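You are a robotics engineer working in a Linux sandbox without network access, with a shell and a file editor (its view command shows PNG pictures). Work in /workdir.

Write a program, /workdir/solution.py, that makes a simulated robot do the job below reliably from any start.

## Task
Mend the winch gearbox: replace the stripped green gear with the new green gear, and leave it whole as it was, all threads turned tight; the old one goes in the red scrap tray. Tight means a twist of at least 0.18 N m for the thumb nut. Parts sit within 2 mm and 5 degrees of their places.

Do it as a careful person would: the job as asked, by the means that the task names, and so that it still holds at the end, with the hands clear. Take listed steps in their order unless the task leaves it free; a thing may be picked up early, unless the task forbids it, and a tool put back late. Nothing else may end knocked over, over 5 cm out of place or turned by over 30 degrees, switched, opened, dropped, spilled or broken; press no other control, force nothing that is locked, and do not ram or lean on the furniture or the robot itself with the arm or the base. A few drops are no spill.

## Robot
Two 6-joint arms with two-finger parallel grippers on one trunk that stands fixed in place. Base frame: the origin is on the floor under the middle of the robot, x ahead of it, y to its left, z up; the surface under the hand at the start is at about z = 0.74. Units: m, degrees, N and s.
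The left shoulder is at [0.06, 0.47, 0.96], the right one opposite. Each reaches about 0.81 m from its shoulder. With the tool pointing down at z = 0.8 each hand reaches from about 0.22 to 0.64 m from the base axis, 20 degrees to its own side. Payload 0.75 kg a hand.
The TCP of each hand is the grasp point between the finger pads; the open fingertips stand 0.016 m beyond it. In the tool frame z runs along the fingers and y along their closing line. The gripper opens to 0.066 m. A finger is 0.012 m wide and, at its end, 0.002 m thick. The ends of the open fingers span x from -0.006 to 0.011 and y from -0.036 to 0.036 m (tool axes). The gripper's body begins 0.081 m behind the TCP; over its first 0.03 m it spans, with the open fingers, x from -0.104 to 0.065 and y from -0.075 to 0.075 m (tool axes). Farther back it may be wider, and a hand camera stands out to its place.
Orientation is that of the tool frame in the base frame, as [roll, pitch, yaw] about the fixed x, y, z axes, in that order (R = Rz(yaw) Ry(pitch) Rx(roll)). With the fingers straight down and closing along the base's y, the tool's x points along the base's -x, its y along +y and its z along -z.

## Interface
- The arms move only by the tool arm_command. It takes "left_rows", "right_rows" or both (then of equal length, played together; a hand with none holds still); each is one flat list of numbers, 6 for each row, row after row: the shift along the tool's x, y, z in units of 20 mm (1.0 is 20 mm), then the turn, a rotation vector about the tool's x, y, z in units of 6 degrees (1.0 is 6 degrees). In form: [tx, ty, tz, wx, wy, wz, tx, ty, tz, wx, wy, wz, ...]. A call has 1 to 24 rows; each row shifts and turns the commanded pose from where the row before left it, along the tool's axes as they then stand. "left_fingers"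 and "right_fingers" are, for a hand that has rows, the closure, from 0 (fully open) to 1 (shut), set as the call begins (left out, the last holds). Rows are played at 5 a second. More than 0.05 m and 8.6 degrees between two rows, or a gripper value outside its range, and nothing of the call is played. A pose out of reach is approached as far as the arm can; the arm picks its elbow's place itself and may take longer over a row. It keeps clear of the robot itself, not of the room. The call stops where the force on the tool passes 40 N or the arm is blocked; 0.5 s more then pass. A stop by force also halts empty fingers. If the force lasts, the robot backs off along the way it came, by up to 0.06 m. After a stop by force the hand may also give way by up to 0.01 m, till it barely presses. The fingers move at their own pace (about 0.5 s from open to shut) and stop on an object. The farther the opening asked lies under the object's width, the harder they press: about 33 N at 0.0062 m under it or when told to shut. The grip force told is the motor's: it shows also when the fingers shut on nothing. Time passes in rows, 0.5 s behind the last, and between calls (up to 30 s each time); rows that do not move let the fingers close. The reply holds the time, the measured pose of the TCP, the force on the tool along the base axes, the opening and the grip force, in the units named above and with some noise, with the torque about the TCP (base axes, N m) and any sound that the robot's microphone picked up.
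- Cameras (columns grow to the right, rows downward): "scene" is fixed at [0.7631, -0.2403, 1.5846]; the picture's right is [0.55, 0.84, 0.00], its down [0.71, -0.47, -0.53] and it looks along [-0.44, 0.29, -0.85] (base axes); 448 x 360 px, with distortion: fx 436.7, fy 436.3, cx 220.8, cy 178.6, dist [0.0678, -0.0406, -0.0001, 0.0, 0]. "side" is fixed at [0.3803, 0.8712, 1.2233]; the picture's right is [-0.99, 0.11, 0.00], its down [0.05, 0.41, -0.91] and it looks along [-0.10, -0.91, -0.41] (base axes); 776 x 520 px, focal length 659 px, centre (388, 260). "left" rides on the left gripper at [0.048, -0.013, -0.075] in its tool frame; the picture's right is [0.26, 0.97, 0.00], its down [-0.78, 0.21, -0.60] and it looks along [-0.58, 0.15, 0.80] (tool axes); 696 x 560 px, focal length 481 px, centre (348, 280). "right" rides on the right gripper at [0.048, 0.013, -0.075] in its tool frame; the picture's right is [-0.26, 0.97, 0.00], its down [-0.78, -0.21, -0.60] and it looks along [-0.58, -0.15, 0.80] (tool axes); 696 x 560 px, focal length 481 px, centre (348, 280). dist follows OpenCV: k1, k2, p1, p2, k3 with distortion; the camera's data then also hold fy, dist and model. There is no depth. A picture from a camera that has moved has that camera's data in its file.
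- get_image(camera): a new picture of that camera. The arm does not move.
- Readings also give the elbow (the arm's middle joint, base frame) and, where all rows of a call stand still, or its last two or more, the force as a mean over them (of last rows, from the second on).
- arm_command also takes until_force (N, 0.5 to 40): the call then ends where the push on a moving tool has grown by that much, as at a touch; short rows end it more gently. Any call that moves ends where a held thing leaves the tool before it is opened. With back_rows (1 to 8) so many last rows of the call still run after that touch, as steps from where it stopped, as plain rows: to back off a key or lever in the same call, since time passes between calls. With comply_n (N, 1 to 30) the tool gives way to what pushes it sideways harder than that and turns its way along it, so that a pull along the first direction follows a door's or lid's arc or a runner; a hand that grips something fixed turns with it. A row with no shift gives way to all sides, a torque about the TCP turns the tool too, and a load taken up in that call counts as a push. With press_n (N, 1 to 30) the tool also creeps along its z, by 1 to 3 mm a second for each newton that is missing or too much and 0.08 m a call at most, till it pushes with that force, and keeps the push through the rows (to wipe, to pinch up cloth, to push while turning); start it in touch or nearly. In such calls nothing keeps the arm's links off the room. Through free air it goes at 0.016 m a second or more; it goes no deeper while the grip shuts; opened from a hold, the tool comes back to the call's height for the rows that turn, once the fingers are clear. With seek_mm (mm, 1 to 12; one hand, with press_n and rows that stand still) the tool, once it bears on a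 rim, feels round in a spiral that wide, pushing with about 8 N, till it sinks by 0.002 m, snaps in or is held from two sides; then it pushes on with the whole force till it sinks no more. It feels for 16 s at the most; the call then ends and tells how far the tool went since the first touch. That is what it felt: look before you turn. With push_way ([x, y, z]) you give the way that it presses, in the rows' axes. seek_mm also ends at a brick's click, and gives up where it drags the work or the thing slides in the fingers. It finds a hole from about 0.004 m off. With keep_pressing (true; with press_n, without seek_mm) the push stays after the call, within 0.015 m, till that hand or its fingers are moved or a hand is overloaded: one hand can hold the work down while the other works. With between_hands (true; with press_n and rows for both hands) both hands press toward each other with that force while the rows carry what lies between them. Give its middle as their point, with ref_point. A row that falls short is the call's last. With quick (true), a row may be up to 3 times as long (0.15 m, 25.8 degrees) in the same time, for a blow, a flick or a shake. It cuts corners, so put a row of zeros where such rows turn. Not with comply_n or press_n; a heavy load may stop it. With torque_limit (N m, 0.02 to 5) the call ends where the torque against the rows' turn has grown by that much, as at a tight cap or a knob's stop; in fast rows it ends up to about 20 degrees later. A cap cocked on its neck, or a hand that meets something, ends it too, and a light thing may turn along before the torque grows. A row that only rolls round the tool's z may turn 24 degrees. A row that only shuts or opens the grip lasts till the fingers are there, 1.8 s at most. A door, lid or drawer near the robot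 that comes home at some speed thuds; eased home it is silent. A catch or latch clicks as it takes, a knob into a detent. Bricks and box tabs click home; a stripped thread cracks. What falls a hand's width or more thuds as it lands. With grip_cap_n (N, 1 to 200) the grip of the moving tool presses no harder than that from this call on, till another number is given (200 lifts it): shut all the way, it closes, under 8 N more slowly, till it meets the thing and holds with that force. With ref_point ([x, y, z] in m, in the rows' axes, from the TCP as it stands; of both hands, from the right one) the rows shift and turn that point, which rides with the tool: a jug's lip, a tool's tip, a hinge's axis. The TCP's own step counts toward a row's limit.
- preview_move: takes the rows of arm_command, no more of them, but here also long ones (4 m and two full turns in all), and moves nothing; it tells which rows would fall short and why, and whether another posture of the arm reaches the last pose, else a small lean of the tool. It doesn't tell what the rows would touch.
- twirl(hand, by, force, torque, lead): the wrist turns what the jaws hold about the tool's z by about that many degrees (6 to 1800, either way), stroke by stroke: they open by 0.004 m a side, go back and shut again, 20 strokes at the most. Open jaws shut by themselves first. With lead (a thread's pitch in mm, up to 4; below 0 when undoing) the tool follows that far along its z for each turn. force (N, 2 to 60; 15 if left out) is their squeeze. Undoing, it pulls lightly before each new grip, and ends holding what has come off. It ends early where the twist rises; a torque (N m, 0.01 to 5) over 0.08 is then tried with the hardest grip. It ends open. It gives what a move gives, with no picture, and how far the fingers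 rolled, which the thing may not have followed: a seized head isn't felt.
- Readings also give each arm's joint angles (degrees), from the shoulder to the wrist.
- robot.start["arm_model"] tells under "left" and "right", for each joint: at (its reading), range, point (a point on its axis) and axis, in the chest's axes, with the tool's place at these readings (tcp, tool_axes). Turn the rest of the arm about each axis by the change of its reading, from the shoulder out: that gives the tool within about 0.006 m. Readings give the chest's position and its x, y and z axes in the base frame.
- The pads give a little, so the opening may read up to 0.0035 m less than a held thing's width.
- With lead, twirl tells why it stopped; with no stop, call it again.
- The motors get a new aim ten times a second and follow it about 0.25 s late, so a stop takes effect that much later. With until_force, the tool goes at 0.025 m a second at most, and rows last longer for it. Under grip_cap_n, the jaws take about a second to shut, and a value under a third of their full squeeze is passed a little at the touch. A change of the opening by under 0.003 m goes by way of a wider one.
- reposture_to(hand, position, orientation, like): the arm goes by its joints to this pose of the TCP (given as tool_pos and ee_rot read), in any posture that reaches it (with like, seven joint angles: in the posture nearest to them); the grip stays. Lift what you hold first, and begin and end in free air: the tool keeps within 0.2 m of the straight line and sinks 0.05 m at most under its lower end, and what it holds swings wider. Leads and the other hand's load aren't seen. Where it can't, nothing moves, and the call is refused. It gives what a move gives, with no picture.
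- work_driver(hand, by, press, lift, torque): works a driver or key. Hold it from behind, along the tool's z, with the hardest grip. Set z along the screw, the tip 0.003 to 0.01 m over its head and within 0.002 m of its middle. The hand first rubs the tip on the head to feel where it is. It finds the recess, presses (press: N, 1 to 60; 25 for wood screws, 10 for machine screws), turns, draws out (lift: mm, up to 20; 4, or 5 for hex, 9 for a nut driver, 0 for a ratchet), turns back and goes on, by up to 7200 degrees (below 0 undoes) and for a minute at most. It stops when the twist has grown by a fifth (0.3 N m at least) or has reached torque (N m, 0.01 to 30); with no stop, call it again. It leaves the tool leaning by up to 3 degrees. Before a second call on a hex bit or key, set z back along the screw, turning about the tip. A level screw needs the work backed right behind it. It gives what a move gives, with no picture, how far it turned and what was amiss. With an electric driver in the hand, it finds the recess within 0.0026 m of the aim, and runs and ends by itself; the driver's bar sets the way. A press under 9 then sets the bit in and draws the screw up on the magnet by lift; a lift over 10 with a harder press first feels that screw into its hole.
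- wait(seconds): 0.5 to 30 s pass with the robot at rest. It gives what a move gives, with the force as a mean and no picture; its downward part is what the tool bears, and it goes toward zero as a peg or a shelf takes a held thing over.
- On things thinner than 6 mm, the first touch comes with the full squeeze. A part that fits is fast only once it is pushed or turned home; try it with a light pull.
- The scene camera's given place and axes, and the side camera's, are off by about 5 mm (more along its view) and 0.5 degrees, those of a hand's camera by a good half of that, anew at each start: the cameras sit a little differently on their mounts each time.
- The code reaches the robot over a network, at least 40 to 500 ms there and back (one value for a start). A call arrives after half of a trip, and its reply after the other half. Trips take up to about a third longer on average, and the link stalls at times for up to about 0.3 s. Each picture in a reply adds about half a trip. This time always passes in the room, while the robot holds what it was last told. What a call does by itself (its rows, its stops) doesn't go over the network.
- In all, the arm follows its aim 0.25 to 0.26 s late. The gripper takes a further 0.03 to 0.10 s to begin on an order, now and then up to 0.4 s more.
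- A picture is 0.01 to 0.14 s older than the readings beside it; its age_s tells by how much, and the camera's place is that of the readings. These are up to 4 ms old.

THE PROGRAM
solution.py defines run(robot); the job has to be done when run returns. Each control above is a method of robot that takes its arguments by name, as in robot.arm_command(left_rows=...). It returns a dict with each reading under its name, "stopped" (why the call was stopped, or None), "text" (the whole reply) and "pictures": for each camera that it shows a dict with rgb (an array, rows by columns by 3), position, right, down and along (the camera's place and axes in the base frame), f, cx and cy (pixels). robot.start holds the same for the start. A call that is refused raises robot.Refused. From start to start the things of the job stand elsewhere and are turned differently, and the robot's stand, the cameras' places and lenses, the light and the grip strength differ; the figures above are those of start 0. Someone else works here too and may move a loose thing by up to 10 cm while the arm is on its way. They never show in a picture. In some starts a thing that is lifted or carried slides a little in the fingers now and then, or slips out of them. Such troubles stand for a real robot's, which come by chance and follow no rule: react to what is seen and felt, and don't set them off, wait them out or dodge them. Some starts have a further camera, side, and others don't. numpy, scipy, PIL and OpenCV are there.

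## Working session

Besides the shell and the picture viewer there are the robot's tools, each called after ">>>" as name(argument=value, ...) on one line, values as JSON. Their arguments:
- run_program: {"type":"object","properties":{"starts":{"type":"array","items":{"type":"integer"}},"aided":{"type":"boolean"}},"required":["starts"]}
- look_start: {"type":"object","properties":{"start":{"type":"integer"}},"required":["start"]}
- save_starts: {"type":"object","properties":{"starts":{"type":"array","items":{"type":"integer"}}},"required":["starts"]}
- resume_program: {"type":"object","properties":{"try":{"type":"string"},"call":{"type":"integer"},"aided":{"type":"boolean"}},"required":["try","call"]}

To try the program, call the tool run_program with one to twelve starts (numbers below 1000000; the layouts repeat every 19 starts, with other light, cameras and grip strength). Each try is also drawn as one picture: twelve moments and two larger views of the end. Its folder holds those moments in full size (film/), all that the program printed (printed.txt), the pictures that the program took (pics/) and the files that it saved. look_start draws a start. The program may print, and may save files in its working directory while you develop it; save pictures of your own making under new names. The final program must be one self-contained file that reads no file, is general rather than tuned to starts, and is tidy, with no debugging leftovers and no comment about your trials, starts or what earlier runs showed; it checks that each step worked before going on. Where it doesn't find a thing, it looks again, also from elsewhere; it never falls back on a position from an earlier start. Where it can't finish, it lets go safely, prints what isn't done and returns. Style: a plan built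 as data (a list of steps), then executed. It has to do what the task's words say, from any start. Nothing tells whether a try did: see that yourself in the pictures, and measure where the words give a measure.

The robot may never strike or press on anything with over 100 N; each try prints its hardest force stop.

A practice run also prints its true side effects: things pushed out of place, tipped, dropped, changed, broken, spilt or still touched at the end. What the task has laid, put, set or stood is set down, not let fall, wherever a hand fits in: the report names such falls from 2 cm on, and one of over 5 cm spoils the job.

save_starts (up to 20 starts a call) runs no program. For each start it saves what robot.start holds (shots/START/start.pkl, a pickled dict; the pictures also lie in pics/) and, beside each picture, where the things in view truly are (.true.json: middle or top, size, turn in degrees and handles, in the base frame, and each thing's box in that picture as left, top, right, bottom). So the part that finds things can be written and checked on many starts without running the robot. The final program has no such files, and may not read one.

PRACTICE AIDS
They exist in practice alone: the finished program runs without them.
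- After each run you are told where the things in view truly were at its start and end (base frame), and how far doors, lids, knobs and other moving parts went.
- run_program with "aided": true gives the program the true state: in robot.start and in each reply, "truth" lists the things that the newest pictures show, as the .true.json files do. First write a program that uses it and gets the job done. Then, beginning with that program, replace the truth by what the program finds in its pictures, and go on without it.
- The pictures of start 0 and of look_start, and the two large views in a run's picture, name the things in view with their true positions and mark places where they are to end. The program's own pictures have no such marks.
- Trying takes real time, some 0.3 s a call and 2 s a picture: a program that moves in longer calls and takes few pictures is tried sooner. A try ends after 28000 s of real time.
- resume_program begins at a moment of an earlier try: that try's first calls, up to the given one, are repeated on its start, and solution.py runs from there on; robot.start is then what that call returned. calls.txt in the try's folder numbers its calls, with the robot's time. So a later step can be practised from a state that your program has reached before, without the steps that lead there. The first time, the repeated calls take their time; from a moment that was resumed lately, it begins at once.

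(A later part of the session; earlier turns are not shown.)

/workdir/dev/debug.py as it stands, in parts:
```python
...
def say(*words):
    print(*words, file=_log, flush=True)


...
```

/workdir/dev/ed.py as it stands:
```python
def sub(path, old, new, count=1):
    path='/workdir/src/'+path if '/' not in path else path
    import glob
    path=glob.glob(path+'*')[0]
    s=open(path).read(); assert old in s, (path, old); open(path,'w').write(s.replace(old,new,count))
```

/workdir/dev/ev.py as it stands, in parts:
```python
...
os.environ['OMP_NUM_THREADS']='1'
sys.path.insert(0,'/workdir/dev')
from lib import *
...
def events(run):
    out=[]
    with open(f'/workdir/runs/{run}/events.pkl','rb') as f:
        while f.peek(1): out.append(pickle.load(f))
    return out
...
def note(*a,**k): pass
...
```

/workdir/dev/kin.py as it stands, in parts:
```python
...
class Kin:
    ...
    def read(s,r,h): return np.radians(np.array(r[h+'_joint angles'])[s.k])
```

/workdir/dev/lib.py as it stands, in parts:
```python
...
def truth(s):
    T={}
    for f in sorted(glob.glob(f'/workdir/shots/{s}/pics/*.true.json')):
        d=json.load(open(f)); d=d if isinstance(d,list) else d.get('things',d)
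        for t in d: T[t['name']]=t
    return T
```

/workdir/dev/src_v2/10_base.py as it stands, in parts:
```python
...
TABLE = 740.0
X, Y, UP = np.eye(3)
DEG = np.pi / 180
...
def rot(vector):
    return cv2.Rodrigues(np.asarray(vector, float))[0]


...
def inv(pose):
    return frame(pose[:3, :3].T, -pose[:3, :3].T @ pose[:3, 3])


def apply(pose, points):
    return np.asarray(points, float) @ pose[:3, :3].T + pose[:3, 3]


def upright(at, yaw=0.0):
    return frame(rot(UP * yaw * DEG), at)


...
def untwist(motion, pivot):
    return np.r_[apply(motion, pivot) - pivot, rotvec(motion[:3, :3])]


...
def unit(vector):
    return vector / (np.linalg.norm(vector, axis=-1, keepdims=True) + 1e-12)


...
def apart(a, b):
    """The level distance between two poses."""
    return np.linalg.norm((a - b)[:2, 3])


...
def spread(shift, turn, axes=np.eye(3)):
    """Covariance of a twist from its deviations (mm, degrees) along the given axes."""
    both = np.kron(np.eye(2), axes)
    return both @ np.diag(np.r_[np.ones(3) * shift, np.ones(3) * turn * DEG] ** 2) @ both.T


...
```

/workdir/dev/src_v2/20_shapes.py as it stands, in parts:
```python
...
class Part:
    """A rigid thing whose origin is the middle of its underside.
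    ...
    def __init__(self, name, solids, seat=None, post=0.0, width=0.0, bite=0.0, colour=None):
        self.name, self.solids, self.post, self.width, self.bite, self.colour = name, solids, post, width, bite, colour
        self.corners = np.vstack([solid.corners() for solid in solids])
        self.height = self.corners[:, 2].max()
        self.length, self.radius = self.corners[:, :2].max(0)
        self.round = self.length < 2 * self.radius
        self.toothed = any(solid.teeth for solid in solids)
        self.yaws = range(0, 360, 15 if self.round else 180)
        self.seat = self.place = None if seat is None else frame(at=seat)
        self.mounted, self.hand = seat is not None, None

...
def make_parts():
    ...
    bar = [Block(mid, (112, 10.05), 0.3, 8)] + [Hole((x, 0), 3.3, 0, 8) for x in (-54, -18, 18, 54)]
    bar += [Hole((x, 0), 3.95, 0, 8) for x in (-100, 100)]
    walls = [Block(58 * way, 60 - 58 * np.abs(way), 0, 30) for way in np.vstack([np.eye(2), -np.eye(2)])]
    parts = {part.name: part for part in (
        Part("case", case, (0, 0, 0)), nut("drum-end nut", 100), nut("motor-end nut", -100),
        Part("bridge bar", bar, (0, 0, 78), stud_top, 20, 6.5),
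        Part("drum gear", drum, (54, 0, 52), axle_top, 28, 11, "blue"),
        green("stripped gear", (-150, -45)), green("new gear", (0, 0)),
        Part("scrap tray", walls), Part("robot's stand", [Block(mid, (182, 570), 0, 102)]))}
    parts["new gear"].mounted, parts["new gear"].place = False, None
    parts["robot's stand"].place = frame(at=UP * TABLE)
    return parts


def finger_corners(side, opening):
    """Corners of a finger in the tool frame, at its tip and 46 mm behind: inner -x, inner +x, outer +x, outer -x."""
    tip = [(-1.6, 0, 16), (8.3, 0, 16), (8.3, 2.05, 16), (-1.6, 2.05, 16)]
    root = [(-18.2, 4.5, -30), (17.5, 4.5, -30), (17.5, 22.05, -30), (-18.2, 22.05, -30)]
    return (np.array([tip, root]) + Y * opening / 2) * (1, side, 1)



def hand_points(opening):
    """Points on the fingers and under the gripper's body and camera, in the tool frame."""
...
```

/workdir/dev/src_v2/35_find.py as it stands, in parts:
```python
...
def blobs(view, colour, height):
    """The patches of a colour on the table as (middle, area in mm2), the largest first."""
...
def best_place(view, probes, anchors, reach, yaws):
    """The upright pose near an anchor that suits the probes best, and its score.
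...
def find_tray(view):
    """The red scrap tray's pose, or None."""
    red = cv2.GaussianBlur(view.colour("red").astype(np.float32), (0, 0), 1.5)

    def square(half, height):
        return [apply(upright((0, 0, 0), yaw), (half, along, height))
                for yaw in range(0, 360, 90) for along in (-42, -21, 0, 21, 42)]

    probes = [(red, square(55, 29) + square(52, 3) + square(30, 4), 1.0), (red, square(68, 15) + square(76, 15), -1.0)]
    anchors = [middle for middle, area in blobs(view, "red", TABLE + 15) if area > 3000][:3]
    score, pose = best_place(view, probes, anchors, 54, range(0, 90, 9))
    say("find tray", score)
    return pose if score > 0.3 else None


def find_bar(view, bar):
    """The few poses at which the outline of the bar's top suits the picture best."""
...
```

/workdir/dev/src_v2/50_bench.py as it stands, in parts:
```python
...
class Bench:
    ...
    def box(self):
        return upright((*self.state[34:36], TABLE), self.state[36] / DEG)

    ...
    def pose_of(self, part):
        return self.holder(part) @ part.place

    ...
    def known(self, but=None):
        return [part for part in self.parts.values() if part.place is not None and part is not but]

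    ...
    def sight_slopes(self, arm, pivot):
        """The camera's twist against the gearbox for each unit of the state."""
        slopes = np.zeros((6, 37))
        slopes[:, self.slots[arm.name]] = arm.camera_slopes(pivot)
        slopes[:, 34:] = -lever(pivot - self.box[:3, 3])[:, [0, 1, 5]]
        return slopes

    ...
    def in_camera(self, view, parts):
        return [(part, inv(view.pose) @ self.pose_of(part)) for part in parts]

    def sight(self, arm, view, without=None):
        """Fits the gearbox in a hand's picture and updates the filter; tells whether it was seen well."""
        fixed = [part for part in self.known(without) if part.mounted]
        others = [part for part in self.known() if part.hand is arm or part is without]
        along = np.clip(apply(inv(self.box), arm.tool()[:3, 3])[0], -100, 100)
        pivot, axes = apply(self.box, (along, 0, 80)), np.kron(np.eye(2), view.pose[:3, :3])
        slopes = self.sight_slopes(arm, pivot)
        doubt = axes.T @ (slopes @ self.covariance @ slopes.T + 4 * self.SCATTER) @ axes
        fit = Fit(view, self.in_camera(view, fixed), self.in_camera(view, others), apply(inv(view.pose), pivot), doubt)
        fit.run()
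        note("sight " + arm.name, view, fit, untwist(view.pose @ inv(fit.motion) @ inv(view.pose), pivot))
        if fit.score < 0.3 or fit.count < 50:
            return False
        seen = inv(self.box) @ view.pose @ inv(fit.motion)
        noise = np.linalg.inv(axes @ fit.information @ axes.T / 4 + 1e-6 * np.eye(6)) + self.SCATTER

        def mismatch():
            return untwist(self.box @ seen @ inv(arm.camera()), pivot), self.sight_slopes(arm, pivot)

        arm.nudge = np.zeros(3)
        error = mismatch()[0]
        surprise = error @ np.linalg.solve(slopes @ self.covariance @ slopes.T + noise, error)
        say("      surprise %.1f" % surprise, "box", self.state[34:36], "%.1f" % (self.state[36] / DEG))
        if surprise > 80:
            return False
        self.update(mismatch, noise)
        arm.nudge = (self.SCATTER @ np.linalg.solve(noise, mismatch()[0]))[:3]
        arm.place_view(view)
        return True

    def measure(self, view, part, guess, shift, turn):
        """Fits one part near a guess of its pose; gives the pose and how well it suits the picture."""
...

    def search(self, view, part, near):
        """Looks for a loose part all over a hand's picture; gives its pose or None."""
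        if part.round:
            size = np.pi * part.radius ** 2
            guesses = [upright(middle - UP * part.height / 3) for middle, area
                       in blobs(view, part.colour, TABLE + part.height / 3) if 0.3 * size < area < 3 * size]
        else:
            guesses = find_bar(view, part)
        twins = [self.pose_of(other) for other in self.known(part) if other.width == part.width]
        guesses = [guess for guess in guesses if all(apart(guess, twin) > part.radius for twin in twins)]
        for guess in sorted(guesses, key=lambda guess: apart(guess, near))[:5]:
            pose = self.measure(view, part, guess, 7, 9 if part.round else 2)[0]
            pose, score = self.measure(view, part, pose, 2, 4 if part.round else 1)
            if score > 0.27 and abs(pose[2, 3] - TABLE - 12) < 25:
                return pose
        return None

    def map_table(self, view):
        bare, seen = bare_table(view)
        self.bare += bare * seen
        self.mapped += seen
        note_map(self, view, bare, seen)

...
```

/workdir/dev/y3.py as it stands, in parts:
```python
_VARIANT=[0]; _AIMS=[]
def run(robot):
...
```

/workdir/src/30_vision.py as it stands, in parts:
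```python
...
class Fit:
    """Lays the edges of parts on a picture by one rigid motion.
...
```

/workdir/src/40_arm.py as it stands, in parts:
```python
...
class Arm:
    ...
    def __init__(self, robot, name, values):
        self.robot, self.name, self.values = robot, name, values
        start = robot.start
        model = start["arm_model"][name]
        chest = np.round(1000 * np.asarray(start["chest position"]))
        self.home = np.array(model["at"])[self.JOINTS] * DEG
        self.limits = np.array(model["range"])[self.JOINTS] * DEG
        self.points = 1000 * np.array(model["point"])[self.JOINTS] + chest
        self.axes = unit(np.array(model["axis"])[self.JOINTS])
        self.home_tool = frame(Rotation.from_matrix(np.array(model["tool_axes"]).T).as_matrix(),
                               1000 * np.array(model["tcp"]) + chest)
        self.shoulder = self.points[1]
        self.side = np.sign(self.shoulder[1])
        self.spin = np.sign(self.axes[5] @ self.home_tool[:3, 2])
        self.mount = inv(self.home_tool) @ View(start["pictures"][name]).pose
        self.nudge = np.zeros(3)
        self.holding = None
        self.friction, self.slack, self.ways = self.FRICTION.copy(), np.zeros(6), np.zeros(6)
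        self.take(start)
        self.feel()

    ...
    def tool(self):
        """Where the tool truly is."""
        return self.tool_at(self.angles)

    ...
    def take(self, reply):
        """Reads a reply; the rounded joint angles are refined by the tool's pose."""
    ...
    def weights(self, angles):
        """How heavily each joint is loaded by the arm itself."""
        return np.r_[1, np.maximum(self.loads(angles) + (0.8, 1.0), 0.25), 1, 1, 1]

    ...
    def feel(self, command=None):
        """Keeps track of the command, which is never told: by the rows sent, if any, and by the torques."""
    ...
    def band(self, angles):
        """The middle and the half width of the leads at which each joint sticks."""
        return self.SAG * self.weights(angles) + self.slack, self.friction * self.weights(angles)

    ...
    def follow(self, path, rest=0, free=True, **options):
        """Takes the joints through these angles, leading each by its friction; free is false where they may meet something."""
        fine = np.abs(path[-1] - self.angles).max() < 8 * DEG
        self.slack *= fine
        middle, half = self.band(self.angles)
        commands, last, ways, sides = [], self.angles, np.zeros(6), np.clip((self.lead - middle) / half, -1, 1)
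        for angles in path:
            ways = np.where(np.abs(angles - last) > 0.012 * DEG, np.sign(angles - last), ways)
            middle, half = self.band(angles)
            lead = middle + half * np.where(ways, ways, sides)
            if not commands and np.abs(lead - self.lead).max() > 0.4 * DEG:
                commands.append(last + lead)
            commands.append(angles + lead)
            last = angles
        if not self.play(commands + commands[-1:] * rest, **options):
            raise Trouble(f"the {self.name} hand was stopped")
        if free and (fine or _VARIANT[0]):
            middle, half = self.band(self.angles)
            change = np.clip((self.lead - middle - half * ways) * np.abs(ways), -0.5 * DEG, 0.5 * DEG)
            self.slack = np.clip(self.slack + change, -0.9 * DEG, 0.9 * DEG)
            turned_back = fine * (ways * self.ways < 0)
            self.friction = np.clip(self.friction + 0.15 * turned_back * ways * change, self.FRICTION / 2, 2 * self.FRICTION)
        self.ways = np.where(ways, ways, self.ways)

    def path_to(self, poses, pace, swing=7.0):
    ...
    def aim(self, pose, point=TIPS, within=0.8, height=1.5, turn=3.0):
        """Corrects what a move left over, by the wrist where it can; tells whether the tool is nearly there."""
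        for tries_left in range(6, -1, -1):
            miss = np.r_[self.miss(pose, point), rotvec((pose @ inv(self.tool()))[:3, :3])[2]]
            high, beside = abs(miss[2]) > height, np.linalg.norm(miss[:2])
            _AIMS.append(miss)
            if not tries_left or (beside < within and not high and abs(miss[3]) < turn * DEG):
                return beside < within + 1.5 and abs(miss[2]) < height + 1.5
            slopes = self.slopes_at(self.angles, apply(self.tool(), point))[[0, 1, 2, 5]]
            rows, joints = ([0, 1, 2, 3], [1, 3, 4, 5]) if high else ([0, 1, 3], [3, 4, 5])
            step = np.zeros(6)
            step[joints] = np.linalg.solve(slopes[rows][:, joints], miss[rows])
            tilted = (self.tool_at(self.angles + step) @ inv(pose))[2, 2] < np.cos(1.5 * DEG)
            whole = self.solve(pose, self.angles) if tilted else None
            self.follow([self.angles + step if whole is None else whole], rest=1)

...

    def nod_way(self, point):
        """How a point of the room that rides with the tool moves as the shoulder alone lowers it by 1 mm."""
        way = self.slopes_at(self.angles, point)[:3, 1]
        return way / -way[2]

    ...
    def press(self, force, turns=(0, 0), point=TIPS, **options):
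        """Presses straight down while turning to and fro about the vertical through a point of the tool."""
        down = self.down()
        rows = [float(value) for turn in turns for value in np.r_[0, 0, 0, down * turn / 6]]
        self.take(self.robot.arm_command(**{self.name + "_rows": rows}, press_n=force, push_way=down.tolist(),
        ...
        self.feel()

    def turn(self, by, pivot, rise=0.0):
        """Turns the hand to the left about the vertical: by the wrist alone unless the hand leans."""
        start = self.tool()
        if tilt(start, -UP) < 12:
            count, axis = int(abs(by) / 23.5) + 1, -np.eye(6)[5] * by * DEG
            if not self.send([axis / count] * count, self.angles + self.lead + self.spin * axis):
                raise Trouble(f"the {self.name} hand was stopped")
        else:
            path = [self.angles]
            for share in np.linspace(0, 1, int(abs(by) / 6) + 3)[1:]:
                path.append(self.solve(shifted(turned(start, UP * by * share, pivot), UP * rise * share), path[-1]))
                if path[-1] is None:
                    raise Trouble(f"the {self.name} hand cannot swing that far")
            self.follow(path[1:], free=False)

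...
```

>>> run_program(starts=[9], aided=true)

```text
start 9: the program ran to its end; ended at 57 s after 54 calls; force stops 0; side effects: none; picture: runs/025_start9/film.png
truly, at the start (base frame, m): gearbox case middle [0.379, -0.157, 0.786], turned -101.0 degrees; orange gear middle [0.383, -0.139, 0.795], turned -101.0 degrees; green gear middle [0.385, 0.178, 0.764], turned -152.0 degrees; blue drum gear middle [0.369, -0.21, 0.804], turned -101.0 degrees; bridge bar middle [0.379, -0.157, 0.822], turned -101.0 degrees; thumb nut middle [0.398, -0.058, 0.832], turned -101.0 degrees; thumb nut middle [0.361, -0.255, 0.832], turned -101.0 degrees; stripped green gear middle [0.378, -0.175, 0.8], turned -101.0 degrees; winch scrap top [0.41, -0.366, 0.744], turned -83.0 degrees; red scrap tray middle [0.41, -0.366, 0.755], turned -83.0 degrees; peg board middle [0.418, 0.126, 0.752], turned -83.0 degrees; nine-hole beam middle [0.56, -0.36, 0.745], turned -28.0 degrees; model wheel middle [0.594, -0.2, 0.755], turned -58.0 degrees; twenty-four-tooth gear middle [0.58, 0.02, 0.747], turned -50.0 degrees; thirty-six-tooth gear middle [0.58, -0.039, 0.747], turned -78.0 degrees; thirty-six-tooth gear middle [0.59, -0.44, 0.743], turned -90.0 degrees
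truly, at the end (base frame, m): gearbox case middle [0.379, -0.157, 0.786], turned -101.0 degrees; orange gear middle [0.383, -0.139, 0.795], turned -101.0 degrees; green gear middle [0.385, 0.178, 0.764], turned -152.0 degrees; blue drum gear middle [0.369, -0.21, 0.804], turned -101.0 degrees; bridge bar middle [0.379, -0.157, 0.822], turned -101.0 degrees; thumb nut middle [0.398, -0.058, 0.832], turned -101.0 degrees; thumb nut middle [0.361, -0.255, 0.832], turned -101.0 degrees; stripped green gear middle [0.378, -0.175, 0.8], turned -101.0 degrees; winch scrap top [0.41, -0.366, 0.744], turned -83.0 degrees; peg board middle [0.418, 0.126, 0.752], turned -83.0 degrees; forty-tooth gear middle [0.58, 0.079, 0.747], turned -126.0 degrees; twenty-four-tooth gear middle [0.58, 0.02, 0.747], turned -50.0 degrees; fifteen-hole beam middle [0.578, 0.234, 0.749], turned -88.0 degrees; gears tray middle [0.61, 0.02, 0.76], turned -90.0 degrees; eleven-hole beam middle [0.606, 0.24, 0.749], turned -91.0 degrees; thirty-six-tooth gear middle [0.58, -0.039, 0.747], turned -78.0 degrees
truly, parts that move: generator crank turns from 0 (shut) to 360 (open) degrees: -0 at the start, -0 to -0 on the way, -0 at the end
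```

```bash
cd /workdir && cat runs/025_start9/log.txt | sed 's/  */ /g'
```

```text
c [0. 0. 0. 0. 0. 0.] q [-0.01 0.01 0.01 -0. -0.01 -0. ] felt [ 0.03 -0.04 -0.26 -0.01 0.29 -0.01]
c [0. 0. 0. 0. 0. 0.] q [-0.01 0.02 0.03 -0. -0.01 -0. ] felt [ 0.23 0.04 -0.17 0.01 0.29 0.21]
c [0. 0. 0. 0. 0. 0.] q [ 0.02 0.04 0.04 0.01 -0.02 0.01] felt [ 0.09 -0.24 -0.34 0.01 0.28 0.27]
c [0. 0. 0. 0. 0. 0.] q [ 0.02 0.02 0.13 0.01 -0.07 0.01] felt [ 0.15 -0.21 -0.29 0. 0.22 0.09]
c [0. 0. 0. 0. 0. 0.] q [ 0.01 0.03 0.14 0. -0.08 0.01] felt [ 0.29 -0.06 -0.25 -0.01 0.22 0.09]
c [0. 0. 0. 0. 0. 0.] q [ 0.01 0.04 0.17 0. -0.08 0. ] felt [ 0.04 -0.06 -0.19 -0.03 0.23 0.13]
c [0. 0. 0. 0. 0. 0.] q [-0. 0.05 0.18 0. -0.08 0. ] felt [ 0.11 -0.34 -0.4 -0.01 0.26 0.13]
c [0. 0. 0. 0. 0. 0.] q [ 0.01 0.11 0.24 0. -0.37 0. ] felt [ 0.39 -0.06 0.05 -0.07 -0.06 0.09]
c [0. 0. 0. 0. 0. 0.] q [-0.01 0.11 0.35 -0. -0.49 -0. ] felt [ 0.09 -0.22 0.05 -0.01 -0.18 0.17]
c [0. 0. 0. 0. 0. 0.] q [-0.01 0.11 0.41 -0. -0.5 -0. ] felt [ 0.19 -0.23 0.13 0.02 -0.2 0.35]
c [0. 0. 0. 0. 0. 0.] q [ 0.01 0.15 0.42 0. -0.53 0.01] felt [ 0.11 -0.33 -0.04 -0.02 -0.19 0.31]
c [0. 0. 0. 0. 0. 0.] q [ 0.01 0.15 0.47 0. -0.59 0.01] felt [ 0.13 -0.26 -0.01 -0.02 -0.21 0.22]
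c [0. 0. 0. 0. 0.15 0. ] q [ 0.01 0.15 0.51 0. -0.6 0.01] felt [ 0.12 -0.12 0.02 -0.02 -0.27 0.18]
c [0. 0. 0. 0. 0.3 0. ] q [ 0.01 0.16 0.52 0. -0.43 0. ] felt [ 0.16 -0.08 -0.15 0.02 0.28 0.21]
c [0. 0. 0. 0. 0.45 0. ] q [-0. 0.17 0.52 0. -0.41 0. ] felt [ 0.09 -0.32 0.05 -0.03 0.18 0.08]
c [0. 0. 0. 0. 0.6 0. ] q [-0. 0.17 0.55 0. -0.31 0. ] felt [ 0.14 -0.02 -0.06 0.01 0.39 0.12]
c [0. 0. 0. 0. 0.75 0. ] q [-0.02 0.22 0.55 -0.01 -0.27 -0.01] felt [ 0.02 -0.06 0.26 -0.03 0.12 0.21]
c [0. 0. 0. 0. 0.9 0. ] q [-0.02 0.23 0.54 -0.01 -0.11 -0.01] felt [0.1 0.06 0.03 0. 0.54 0.25]
c [0. 0. 0. 0. 1.05 0. ] q [-0.02 0.22 0.54 -0.01 0.1 -0.01] felt [-0.03 -0.02 -0.14 -0.02 0.78 0.2 ]
c [0. 0. 0. 0. 1.2 0. ] q [-0.03 0.23 0.54 -0.01 0.29 -0.01] felt [ 0.04 0.23 0.03 -0.01 1.01 0.07]
c [0. 0. 0. 0. 1.35 0. ] q [-0.02 0.25 0.54 -0.01 0.51 -0.01] felt [-0.04 -0.03 -0.2 -0.02 1.22 0.07]
c [0. 0. 0. 0. 1.5 0. ] q [-0.03 0.25 0.55 -0.01 0.51 -0.01] felt [ 0.3 0.07 -0.01 -0.03 1.22 0.16]
c [0. 0. 0. 0. 1.35 0. ] q [-0.03 0.27 0.56 -0.01 0.5 -0.01] felt [-0.01 -0.01 -0.06 -0.02 1.18 0.25]
c [0. 0. 0. 0. 1.2 0. ] q [-0.03 0.27 0.58 -0.01 0.51 -0.01] felt [-0.09 0.07 -0.04 0.01 1.19 0.25]
c [0. 0. 0. 0. 1.05 0. ] q [-0.03 0.29 0.55 -0.01 0.62 -0.01] felt [ 0.13 0.17 -0.18 0.02 1.07 0.11]
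c [0. 0. 0. 0. 0.9 0. ] q [-0.03 0.3 0.54 -0.01 0.61 -0.01] felt [ 0.06 0.09 -0.58 -0.07 1.2 0.21]
c [0. 0. 0. 0. 0.75 0. ] q [-0.01 0.3 0.54 -0. 0.25 -0. ] felt [ 0.15 -0.07 0.05 -0.05 0.51 0.26]
c [0. 0. 0. 0. 0.6 0. ] q [-0.01 0.3 0.54 -0. 0.24 -0.01] felt [ 0.06 0.06 -0.44 0.01 0.73 0.25]
c [0. 0. 0. 0. 0.45 0. ] q [-0.03 0.41 0.44 -0.01 0.04 -0.01] felt [ 0.09 0.15 -0.41 -0.08 0.33 0.17]
c [0. 0. 0. 0. 0.3 0. ] q [-0.03 0.4 0.44 -0.01 0.01 -0.01] felt [ 0.04 0.12 -0.38 -0.06 0.29 0.08]
c [0. 0. 0. 0. 0.15 0. ] q [-0.03 0.43 0.34 -0.01 0.02 -0.01] felt [ 0.18 0.37 -0.85 -0.02 0.58 0.43]
c [0. 0. 0. 0. 0. 0.] q [-0.02 0.45 0.37 -0.01 -0.29 -0.01] felt [ 0.21 0.17 -0.47 -0.03 0.04 0.08]
c [0. 0. 0. 0.15 0. 0. ] q [-0.02 0.45 0.37 -0.01 -0.49 -0.01] felt [ 0.12 0.06 -0.07 -0.11 -0.22 0.21]
c [0. 0. 0. 0.3 0. 0. ] q [-0.04 0.47 0.37 0.28 -0.46 -0.04] felt [ 0.02 0.33 -0.43 0.48 0.03 0.21]
c [0. 0. 0. 0.45 0. 0. ] q [-0.03 0.48 0.37 0.28 -0.47 -0.04] felt [ 0.05 0.35 -0.43 0.43 -0.02 0.4 ]
c [0. 0. 0. 0.6 0. 0. ] q [-0.03 0.51 0.34 0.28 -0.46 -0.04] felt [ 0.19 -0.04 -0.13 0.44 -0.14 0.17]
c [0. 0. 0. 0.75 0. 0. ] q [-0. 0.49 0.4 0.5 -0.49 -0. ] felt [ 0. 0.02 -0.09 0.71 -0.2 0.33]
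c [0. 0. 0. 0.9 0. 0. ] q [-0.02 0.49 0.42 0.55 -0.49 -0.01] felt [ 0.21 0.03 -0.01 0.7 -0.13 0.28]
c [0. 0. 0. 1.05 0. 0. ] q [-0.02 0.51 0.42 0.79 -0.5 -0.03] felt [ 0.21 0.08 -0.12 1. -0.02 0.22]
c [0. 0. 0. 1.2 0. 0. ] q [-0.04 0.49 0.43 1.09 -0.49 -0.03] felt [ 0.13 -0.13 -0.18 1.32 0.02 0.32]
c [0. 0. 0. 1.35 0. 0. ] q [-0.04 0.5 0.42 1.09 -0.4 -0.03] felt [ 0.1 0.27 -0.61 1.29 0.31 0.24]
c [0. 0. 0. 1.5 0. 0. ] q [-0.03 0.52 0.44 1.36 -0.8 -0.01] felt [-0.04 -0.09 0.23 1.58 -0.53 0.13]
c [0. 0. 0. 1.35 0. 0. ] q [-0.04 0.53 0.45 1.36 -0.78 -0.01] felt [ 0. -0.14 -0.1 1.54 -0.3 0.33]
c [0. 0. 0. 1.2 0. 0. ] q [-0.03 0.53 0.45 1.36 -0.77 -0.01] felt [ 0.05 -0.07 -0.25 1.29 -0.07 0.23]
c [0. 0. 0. 1.05 0. 0. ] q [-0.04 0.52 0.46 1.36 -0.77 -0.01] felt [ 0.01 -0.12 -0.24 1.34 -0.06 0.19]
c [0. 0. 0. 0.9 0. 0. ] q [-0.09 0.53 0.46 1.36 -0.77 -0.03] felt [ 0.06 -0.19 -0.3 1.34 -0.12 0.11]
c [0. 0. 0. 0.75 0. 0. ] q [-0.1 0.5 0.49 0.89 -0.75 -0.04] felt [-0.09 -0.08 -0.24 0.8 -0.05 0.24]
c [0. 0. 0. 0.6 0. 0. ] q [-0.1 0.53 0.46 0.9 -0.68 -0.04] felt [ 0.1 -0.15 -0.32 0.75 -0.02 0.19]
c [0. 0. 0. 0.45 0. 0. ] q [-0.12 0.5 0.51 0.89 -0.7 -0.04] felt [-0.06 -0.16 -0.16 0.74 -0.07 0.23]
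c [0. 0. 0. 0.3 0. 0. ] q [-0.09 0.55 0.48 0.39 -0.58 -0.03] felt [ 0.09 0.09 -0.75 0.33 0.11 0.1 ]
c [0. 0. 0. 0.15 0. 0. ] q [-0.1 0.54 0.47 0.39 -0.58 -0.03] felt [-0.17 0.05 -0.41 0.31 0.05 0.41]
c [ 0. 0. 0. -0. 0. 0.] q [-0.13 0.55 0.46 0.4 -0.59 -0. ] felt [-0.03 0.27 -0.2 0.3 -0.12 -0.1 ]
```

```bash
cd /workdir && cat dev/ed.py && cp -r src dev/src_v3 && cat > /tmp/e1.py <<'E'
import sys; sys.path.insert(0,'/workdir/dev')
from ed import *
# ---- arm
sub('40','''        self.friction, self.slack, self.ways = self.FRICTION.copy(), np.zeros(6), np.zeros(6)
''','')
sub('40','''self.friction * self.weights(angles)''','''self.FRICTION * self.weights(angles)''')
sub('40','''        if free and (fine or _VARIANT[0]):
            middle, half = self.band(self.angles)
            change = np.clip((self.lead - middle - half * ways) * np.abs(ways), -0.5 * DEG, 0.5 * DEG)
            self.slack = np.clip(self.slack + change, -0.9 * DEG, 0.9 * DEG)
            turned_back = fine * (ways * self.ways < 0)
            self.friction = np.clip(self.friction + 0.15 * turned_back * ways * change, self.FRICTION / 2, 2 * self.FRICTION)
        self.ways = np.where(ways, ways, self.ways)
''','''        if free and fine:
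            middle, half = self.band(self.angles)
            change = np.clip((self.lead - middle - half * ways) * np.abs(ways), -0.6 * DEG, 0.6 * DEG)
            self.slack = np.clip(self.slack + 0.5 * change, -0.9 * DEG, 0.9 * DEG)
''')
sub('40','''        """Takes the joints through these angles, leading each by its friction; free is false where they may meet something."""
''','''        """Takes the joints through these angles, leading each by its friction.

        What a fine move leaves over is allowed for in the next, if free tells that nothing was in its way.
        """
''')
sub('40','''            _AIMS.append(miss)
''','')
sub('40','''        for tries_left in range(6, -1, -1):''','''        for tries_left in range(5, -1, -1):''')
s=open('/workdir/src/40_arm.py').read()
a=s.index('    def nod_way'); b=s.index('    def turn(self')
s=s[:a]+'''    def press(self, force, point, turns=(0, 0), circle=0.0, **options):
        """Presses straight down, while a point of the tool turns about the vertical or goes round a small circle."""
        down = self.down()
        rows = [np.r_[0, 0, 0, down * turn / 6] for turn in turns]
        if circle:
            across = unit(np.cross(down, Y))
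            ring = [circle * min(k / 10, 1, (20 - k) / 2) * rot(down * k * 45 * DEG) @ across for k in range(21)]
            rows = [np.r_[step / 20, 0, 0, 0] for step in np.diff(ring, axis=0)]
        self.take(self.robot.arm_command(**{self.name + "_rows": np.ravel(rows).tolist()}, press_n=force,
                                         push_way=down.tolist(), ref_point=(point / 1000).tolist(), **options))
        self.feel()

'''+s[b:]
open('/workdir/src/40_arm.py','w').write(s)

# ---- shapes
sub('20','''Part("scrap tray", walls)''','''Part("scrap tray", walls, colour="red")''')
sub('20','''(1, side, 1)



''','''(1, side, 1)


''')
sub('20','''        self.toothed = any(solid.teeth for solid in solids)
''','''        self.toothed = any(solid.teeth for solid in solids)
        self.worn = any(solid.teeth and solid.worn[0] < solid.worn[1] for solid in solids)
''')

# ---- bench
sub('50','''    def sight(self, arm, view, without=None):
        """Fits the gearbox in a hand's picture and updates the filter; tells whether it was seen well."""
        fixed = [part for part in self.known(without) if part.mounted]
        others = [part for part in self.known() if part.hand is arm or part is without]
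        along = np.clip(apply(inv(self.box), arm.tool()[:3, 3])[0], -100, 100)
        pivot, axes = apply(self.box, (along, 0, 80)), np.kron(np.eye(2), view.pose[:3, :3])
        slopes = self.sight_slopes(arm, pivot)
        doubt = axes.T @ (slopes @ self.covariance @ slopes.T + 4 * self.SCATTER) @ axes
        fit = Fit(view, self.in_camera(view, fixed), self.in_camera(view, others), apply(inv(view.pose), pivot), doubt)
        fit.run()
''','''    def fit_box(self, arm, view, pivot, doubt, without=None):
        """Lays the gearbox on a hand's picture; doubt is the covariance of its twist about pivot, in the room."""
        fixed = [part for part in self.known(without) if part.mounted]
        others = [part for part in self.known() if part.hand is arm or part is without]
        axes = np.kron(np.eye(2), view.pose[:3, :3])
        return Fit(view, self.in_camera(view, fixed), self.in_camera(view, others), apply(inv(view.pose), pivot),
                   axes.T @ doubt @ axes).run()

    def box_rise(self, arm, view, point):
        """How far the gearbox is off the table at that point."""
        fit = self.fit_box(arm, view, point, spread((3, 3, 8), (1, 2.5, 1), self.box[:3, :3]))
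        note("box rise " + arm.name, view, fit, untwist(view.pose @ fit.motion @ inv(view.pose), point))
        return (apply(view.pose @ fit.motion @ inv(view.pose), point) - point)[2]

    def sight(self, arm, view, without=None):
        """Fits the gearbox in a hand's picture and updates the filter; tells whether it was seen well."""
        along = np.clip(apply(inv(self.box), arm.tool()[:3, 3])[0], -100, 100)
        pivot, axes = apply(self.box, (along, 0, 80)), np.kron(np.eye(2), view.pose[:3, :3])
        slopes = self.sight_slopes(arm, pivot)
        fit = self.fit_box(arm, view, pivot, slopes @ self.covariance @ slopes.T + 4 * self.SCATTER, without)
''')
s=open('/workdir/src/50_bench.py').read()
a=s.index('    def search'); b=s.index('    def map_table')
s=s[:a]+'''    def guesses(self, view, part):
        """Poses at which a picture may show a loose part."""
        if part is self.tray:
            return find_tray(view)
        if not part.round:
            return find_bar(view, part)
        size = np.pi * part.radius ** 2
        return [upright(middle - UP * part.height / 3) for middle, area
                in blobs(view, part.colour, TABLE + part.height / 3) if 0.3 * size < area < 3 * size]

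    def taken(self, part, pose):
        """Tells whether a part's twin is known to be at that pose."""
        return any(apart(pose, self.pose_of(other)) < part.radius for other in self.known(part)
                   if other.colour == part.colour and other.width == part.width)

    def search(self, view, part, near):
        """Looks for a loose part all over a hand's picture; gives its pose or None."""
        guesses = sorted(self.guesses(view, part), key=lambda guess: apart(guess, near))[:5]
        for guess in [part.place] * (near is part.place) + guesses:
            pose = self.measure(view, part, guess, 8, 9 if part.width and part.round else 2)[0]
            turns = [upright((0, 0, 0), yaw) for yaw in range(0, 360, 30 if part.worn else 360)]
            pose, score = max((self.measure(view, part, pose @ turn, 2, 3 if part.round else 1) for turn in turns),
                              key=lambda found: found[1])
            if score > 0.27 and abs(pose[2, 3] - TABLE - 12) < 25 and not self.taken(part, pose):
                return pose
        return None

'''+s[b:]
open('/workdir/src/50_bench.py','w').write(s)
sub('35','''    """The red scrap tray's pose, or None."""''','''    """The poses at which the red scrap tray may stand."""''')
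sub('35','''    score, pose = best_place(view, probes, anchors, 54, range(0, 90, 9))
    say("find tray", score)
    return pose if score > 0.3 else None
''','''    found = [best_place(view, probes, [anchor], 54, range(0, 90, 9)) for anchor in anchors]
    say("find tray", [score for score, _ in found])
    return [pose for score, pose in found if score > 0.2]
''')
E
python3 /tmp/e1.py; grep -n -i -E "tray|box rise|lifted" runs/023_*/log.txt | cut -c1-170 | head -40
```

```text
def sub(path, old, new, count=1):
    path='/workdir/src/'+path if '/' not in path else path
    import glob
    path=glob.glob(path+'*')[0]
    s=open(path).read(); assert old in s, (path, old); open(path,'w').write(s.replace(old,new,count))
runs/023_start0/log.txt:7:find tray 0.9114352241158485
runs/023_start12/log.txt:7:find tray 0.754110187292099
runs/023_start4/log.txt:7:find tray 0.6875675767660141
runs/023_start4/log.txt:255:find tray 0.39354032278060913
runs/023_start4/log.txt:256:      tray [ 466.69 -347.24  740.  ] [ 474.03 -353.62  740.  ]
runs/023_start4/log.txt:261:find tray 0.6977496936451644
runs/023_start7/log.txt:7:find tray 0.41701338440179825
runs/023_start7/log.txt:192:find tray 0.29796604812145233
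runs/023_start7/log.txt:193:      tray [ 354.9  -225.08  740.  ] None
runs/023_start7/log.txt:194:find tray 0.2948433831334114
runs/023_start7/log.txt:195:find tray 0.5805592834949493
runs/023_start7/log.txt:196:find tray 0.2824999690055847
runs/023_start7/log.txt:197:      tray [ 383.74 -323.67  740.  ] None
runs/023_start7/log.txt:198:find tray 0.2957494854927063
runs/023_start7/log.txt:199:find tray 0.5793256610631943
runs/023_start7/log.txt:200:find tray 0.2749999463558197
runs/023_start7/log.txt:201:      tray [ 383.68 -323.68  740.  ] None
runs/023_start7/log.txt:202:find tray 0.31068890914320946
runs/023_start7/log.txt:226:find tray 0.4862036108970642
runs/023_start7/log.txt:269:find tray 0.31727486848831177
runs/023_start7/log.txt:270:      tray [ 363.92 -245.02  740.  ] [ 400.28 -273.35  740.  ]
runs/023_start7/log.txt:271:find tray 0.3480294346809387
runs/023_start7/log.txt:272:      tray [ 400.28 -273.35  740.  ] [ 423.87 -286.05  740.  ]
runs/023_start7/log.txt:273:find tray 0.2565734386444092
runs/023_start7/log.txt:274:      tray [ 423.87 -286.05  740.  ] None
runs/023_start7/log.txt:275:find tray 0.2884421069175005
runs/023_start7/log.txt:276:find tray 0.5751191228628159
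runs/023_start7/log.txt:281:find tray 0.699250265955925
```

```bash
cd /workdir/dev && python3 -c "
from ev import *
E=events('025_start9'); print(E[0][2]['arm_model']['right']['range'], E[0][2]['arm_model']['left']['range'])
for s in range(19):
    T={t['name']:t for t in truth(s)} if isinstance(truth(s),list) else truth(s)
    print(s,[ (n[:5],np.round(1000*np.array(T[n]['centre'])).tolist(),T[n].get('yaw')) for n in ('gearbox case','green gear','red scrap tray') if n in T])
"; sed -n 1,40p lib.py
```

```text
[[-175.0, 175.0], [-104.0, 70.0], [0.0, 0.0], [2.0, 178.0], [-175.0, 175.0], [-105.0, 126.0], [-175.0, 175.0]] [[-175.0, 175.0], [-104.0, 70.0], [0.0, 0.0], [2.0, 178.0], [-175.0, 175.0], [-105.0, 126.0], [-175.0, 175.0]]
0 [('gearb', [437.0, 46.0, 786.0], -113.0), ('green', [413.0, 346.0, 764.0], -134.0), ('red s', [438.0, -162.0, 755.0], -102.0)]
1 [('gearb', [458.0, -142.0, 786.0], -89.0), ('green', [489.0, 107.0, 763.0], -36.0), ('red s', [414.0, -369.0, 755.0], -110.0)]
2 [('gearb', [331.0, 54.0, 786.0], -55.0), ('green', [330.0, 238.0, 769.0], 3.0), ('red s', [380.0, -191.0, 755.0], -95.0)]
3 [('gearb', [413.0, 1.0, 786.0], -71.0), ('green', [494.0, 272.0, 770.0], 3.0), ('red s', [482.0, -299.0, 755.0], -89.0)]
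4 [('gearb', [479.0, -94.0, 786.0], -97.0), ('green', [461.0, 157.0, 765.0], 129.0), ('red s', [466.0, -357.0, 755.0], -81.0)]
5 [('gearb', [342.0, 54.0, 786.0], -43.0), ('green', [352.0, 279.0, 767.0], -117.0)]
6 [('gearb', [360.0, -56.0, 786.0], -92.0), ('green', [443.0, 155.0, 757.0], 9.0), ('red s', [370.0, -293.0, 755.0], -122.0)]
7 [('gearb', [288.0, -21.0, 786.0], -89.0), ('green', [431.0, 130.0, 757.0], -106.0), ('red s', [365.0, -288.0, 755.0], -81.0)]
8 [('gearb', [356.0, -125.0, 786.0], -131.0), ('green', [377.0, 172.0, 770.0], -94.0), ('red s', [354.0, -342.0, 755.0], -62.0)]
9 [('gearb', [379.0, -157.0, 786.0], -101.0), ('green', [385.0, 178.0, 764.0], -152.0), ('red s', [410.0, -366.0, 755.0], -83.0)]
10 [('gearb', [464.0, 52.0, 786.0], -83.0), ('green', [366.0, 369.0, 770.0], -13.0), ('red s', [366.0, -189.0, 755.0], -76.0)]
11 [('gearb', [413.0, -50.0, 786.0], -110.0), ('green', [341.0, 271.0, 767.0], 122.0), ('red s', [479.0, -280.0, 755.0], -87.0)]
12 [('gearb', [394.0, -121.0, 786.0], -91.0), ('green', [364.0, 163.0, 770.0], -46.0), ('red s', [410.0, -373.0, 755.0], -81.0)]
13 [('gearb', [368.0, 26.0, 786.0], -131.0), ('green', [342.0, 312.0, 765.0], 92.0), ('red s', [359.0, -260.0, 755.0], -106.0)]
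14 [('gearb', [270.0, 42.0, 786.0], -73.0), ('green', [273.0, 233.0, 770.0], -105.0), ('red s', [343.0, -188.0, 755.0], 179.0)]
15 [('gearb', [403.0, -68.0, 786.0], -134.0), ('green', [352.0, 88.0, 769.0], -83.0), ('red s', [395.0, -274.0, 755.0], 103.0)]
16 [('gearb', [375.0, 61.0, 786.0], -129.0), ('green', [402.0, 372.0, 757.0], 31.0), ('red s', [373.0, -178.0, 755.0], 150.0)]
17 [('gearb', [368.0, -16.0, 786.0], -124.0), ('green', [503.0, 242.0, 770.0], 89.0), ('red s', [408.0, -305.0, 755.0], -59.0)]
18 [('gearb', [431.0, -4.0, 786.0], -87.0), ('green', [368.0, 190.0, 757.0], -47.0), ('red s', [369.0, -222.0, 755.0], -127.0)]
import glob,pickle,time,sys,json,os
def load(pat='[1-4]'):
    return ''.join(open(f).read() for f in sorted(glob.glob(f'/workdir/src/{pat}*.py')))
def truth(s):
    T={}
    for f in sorted(glob.glob(f'/workdir/shots/{s}/pics/*.true.json')):
        d=json.load(open(f)); d=d if isinstance(d,list) else d.get('things',d)
        for t in d: T[t['name']]=t
    return T
```

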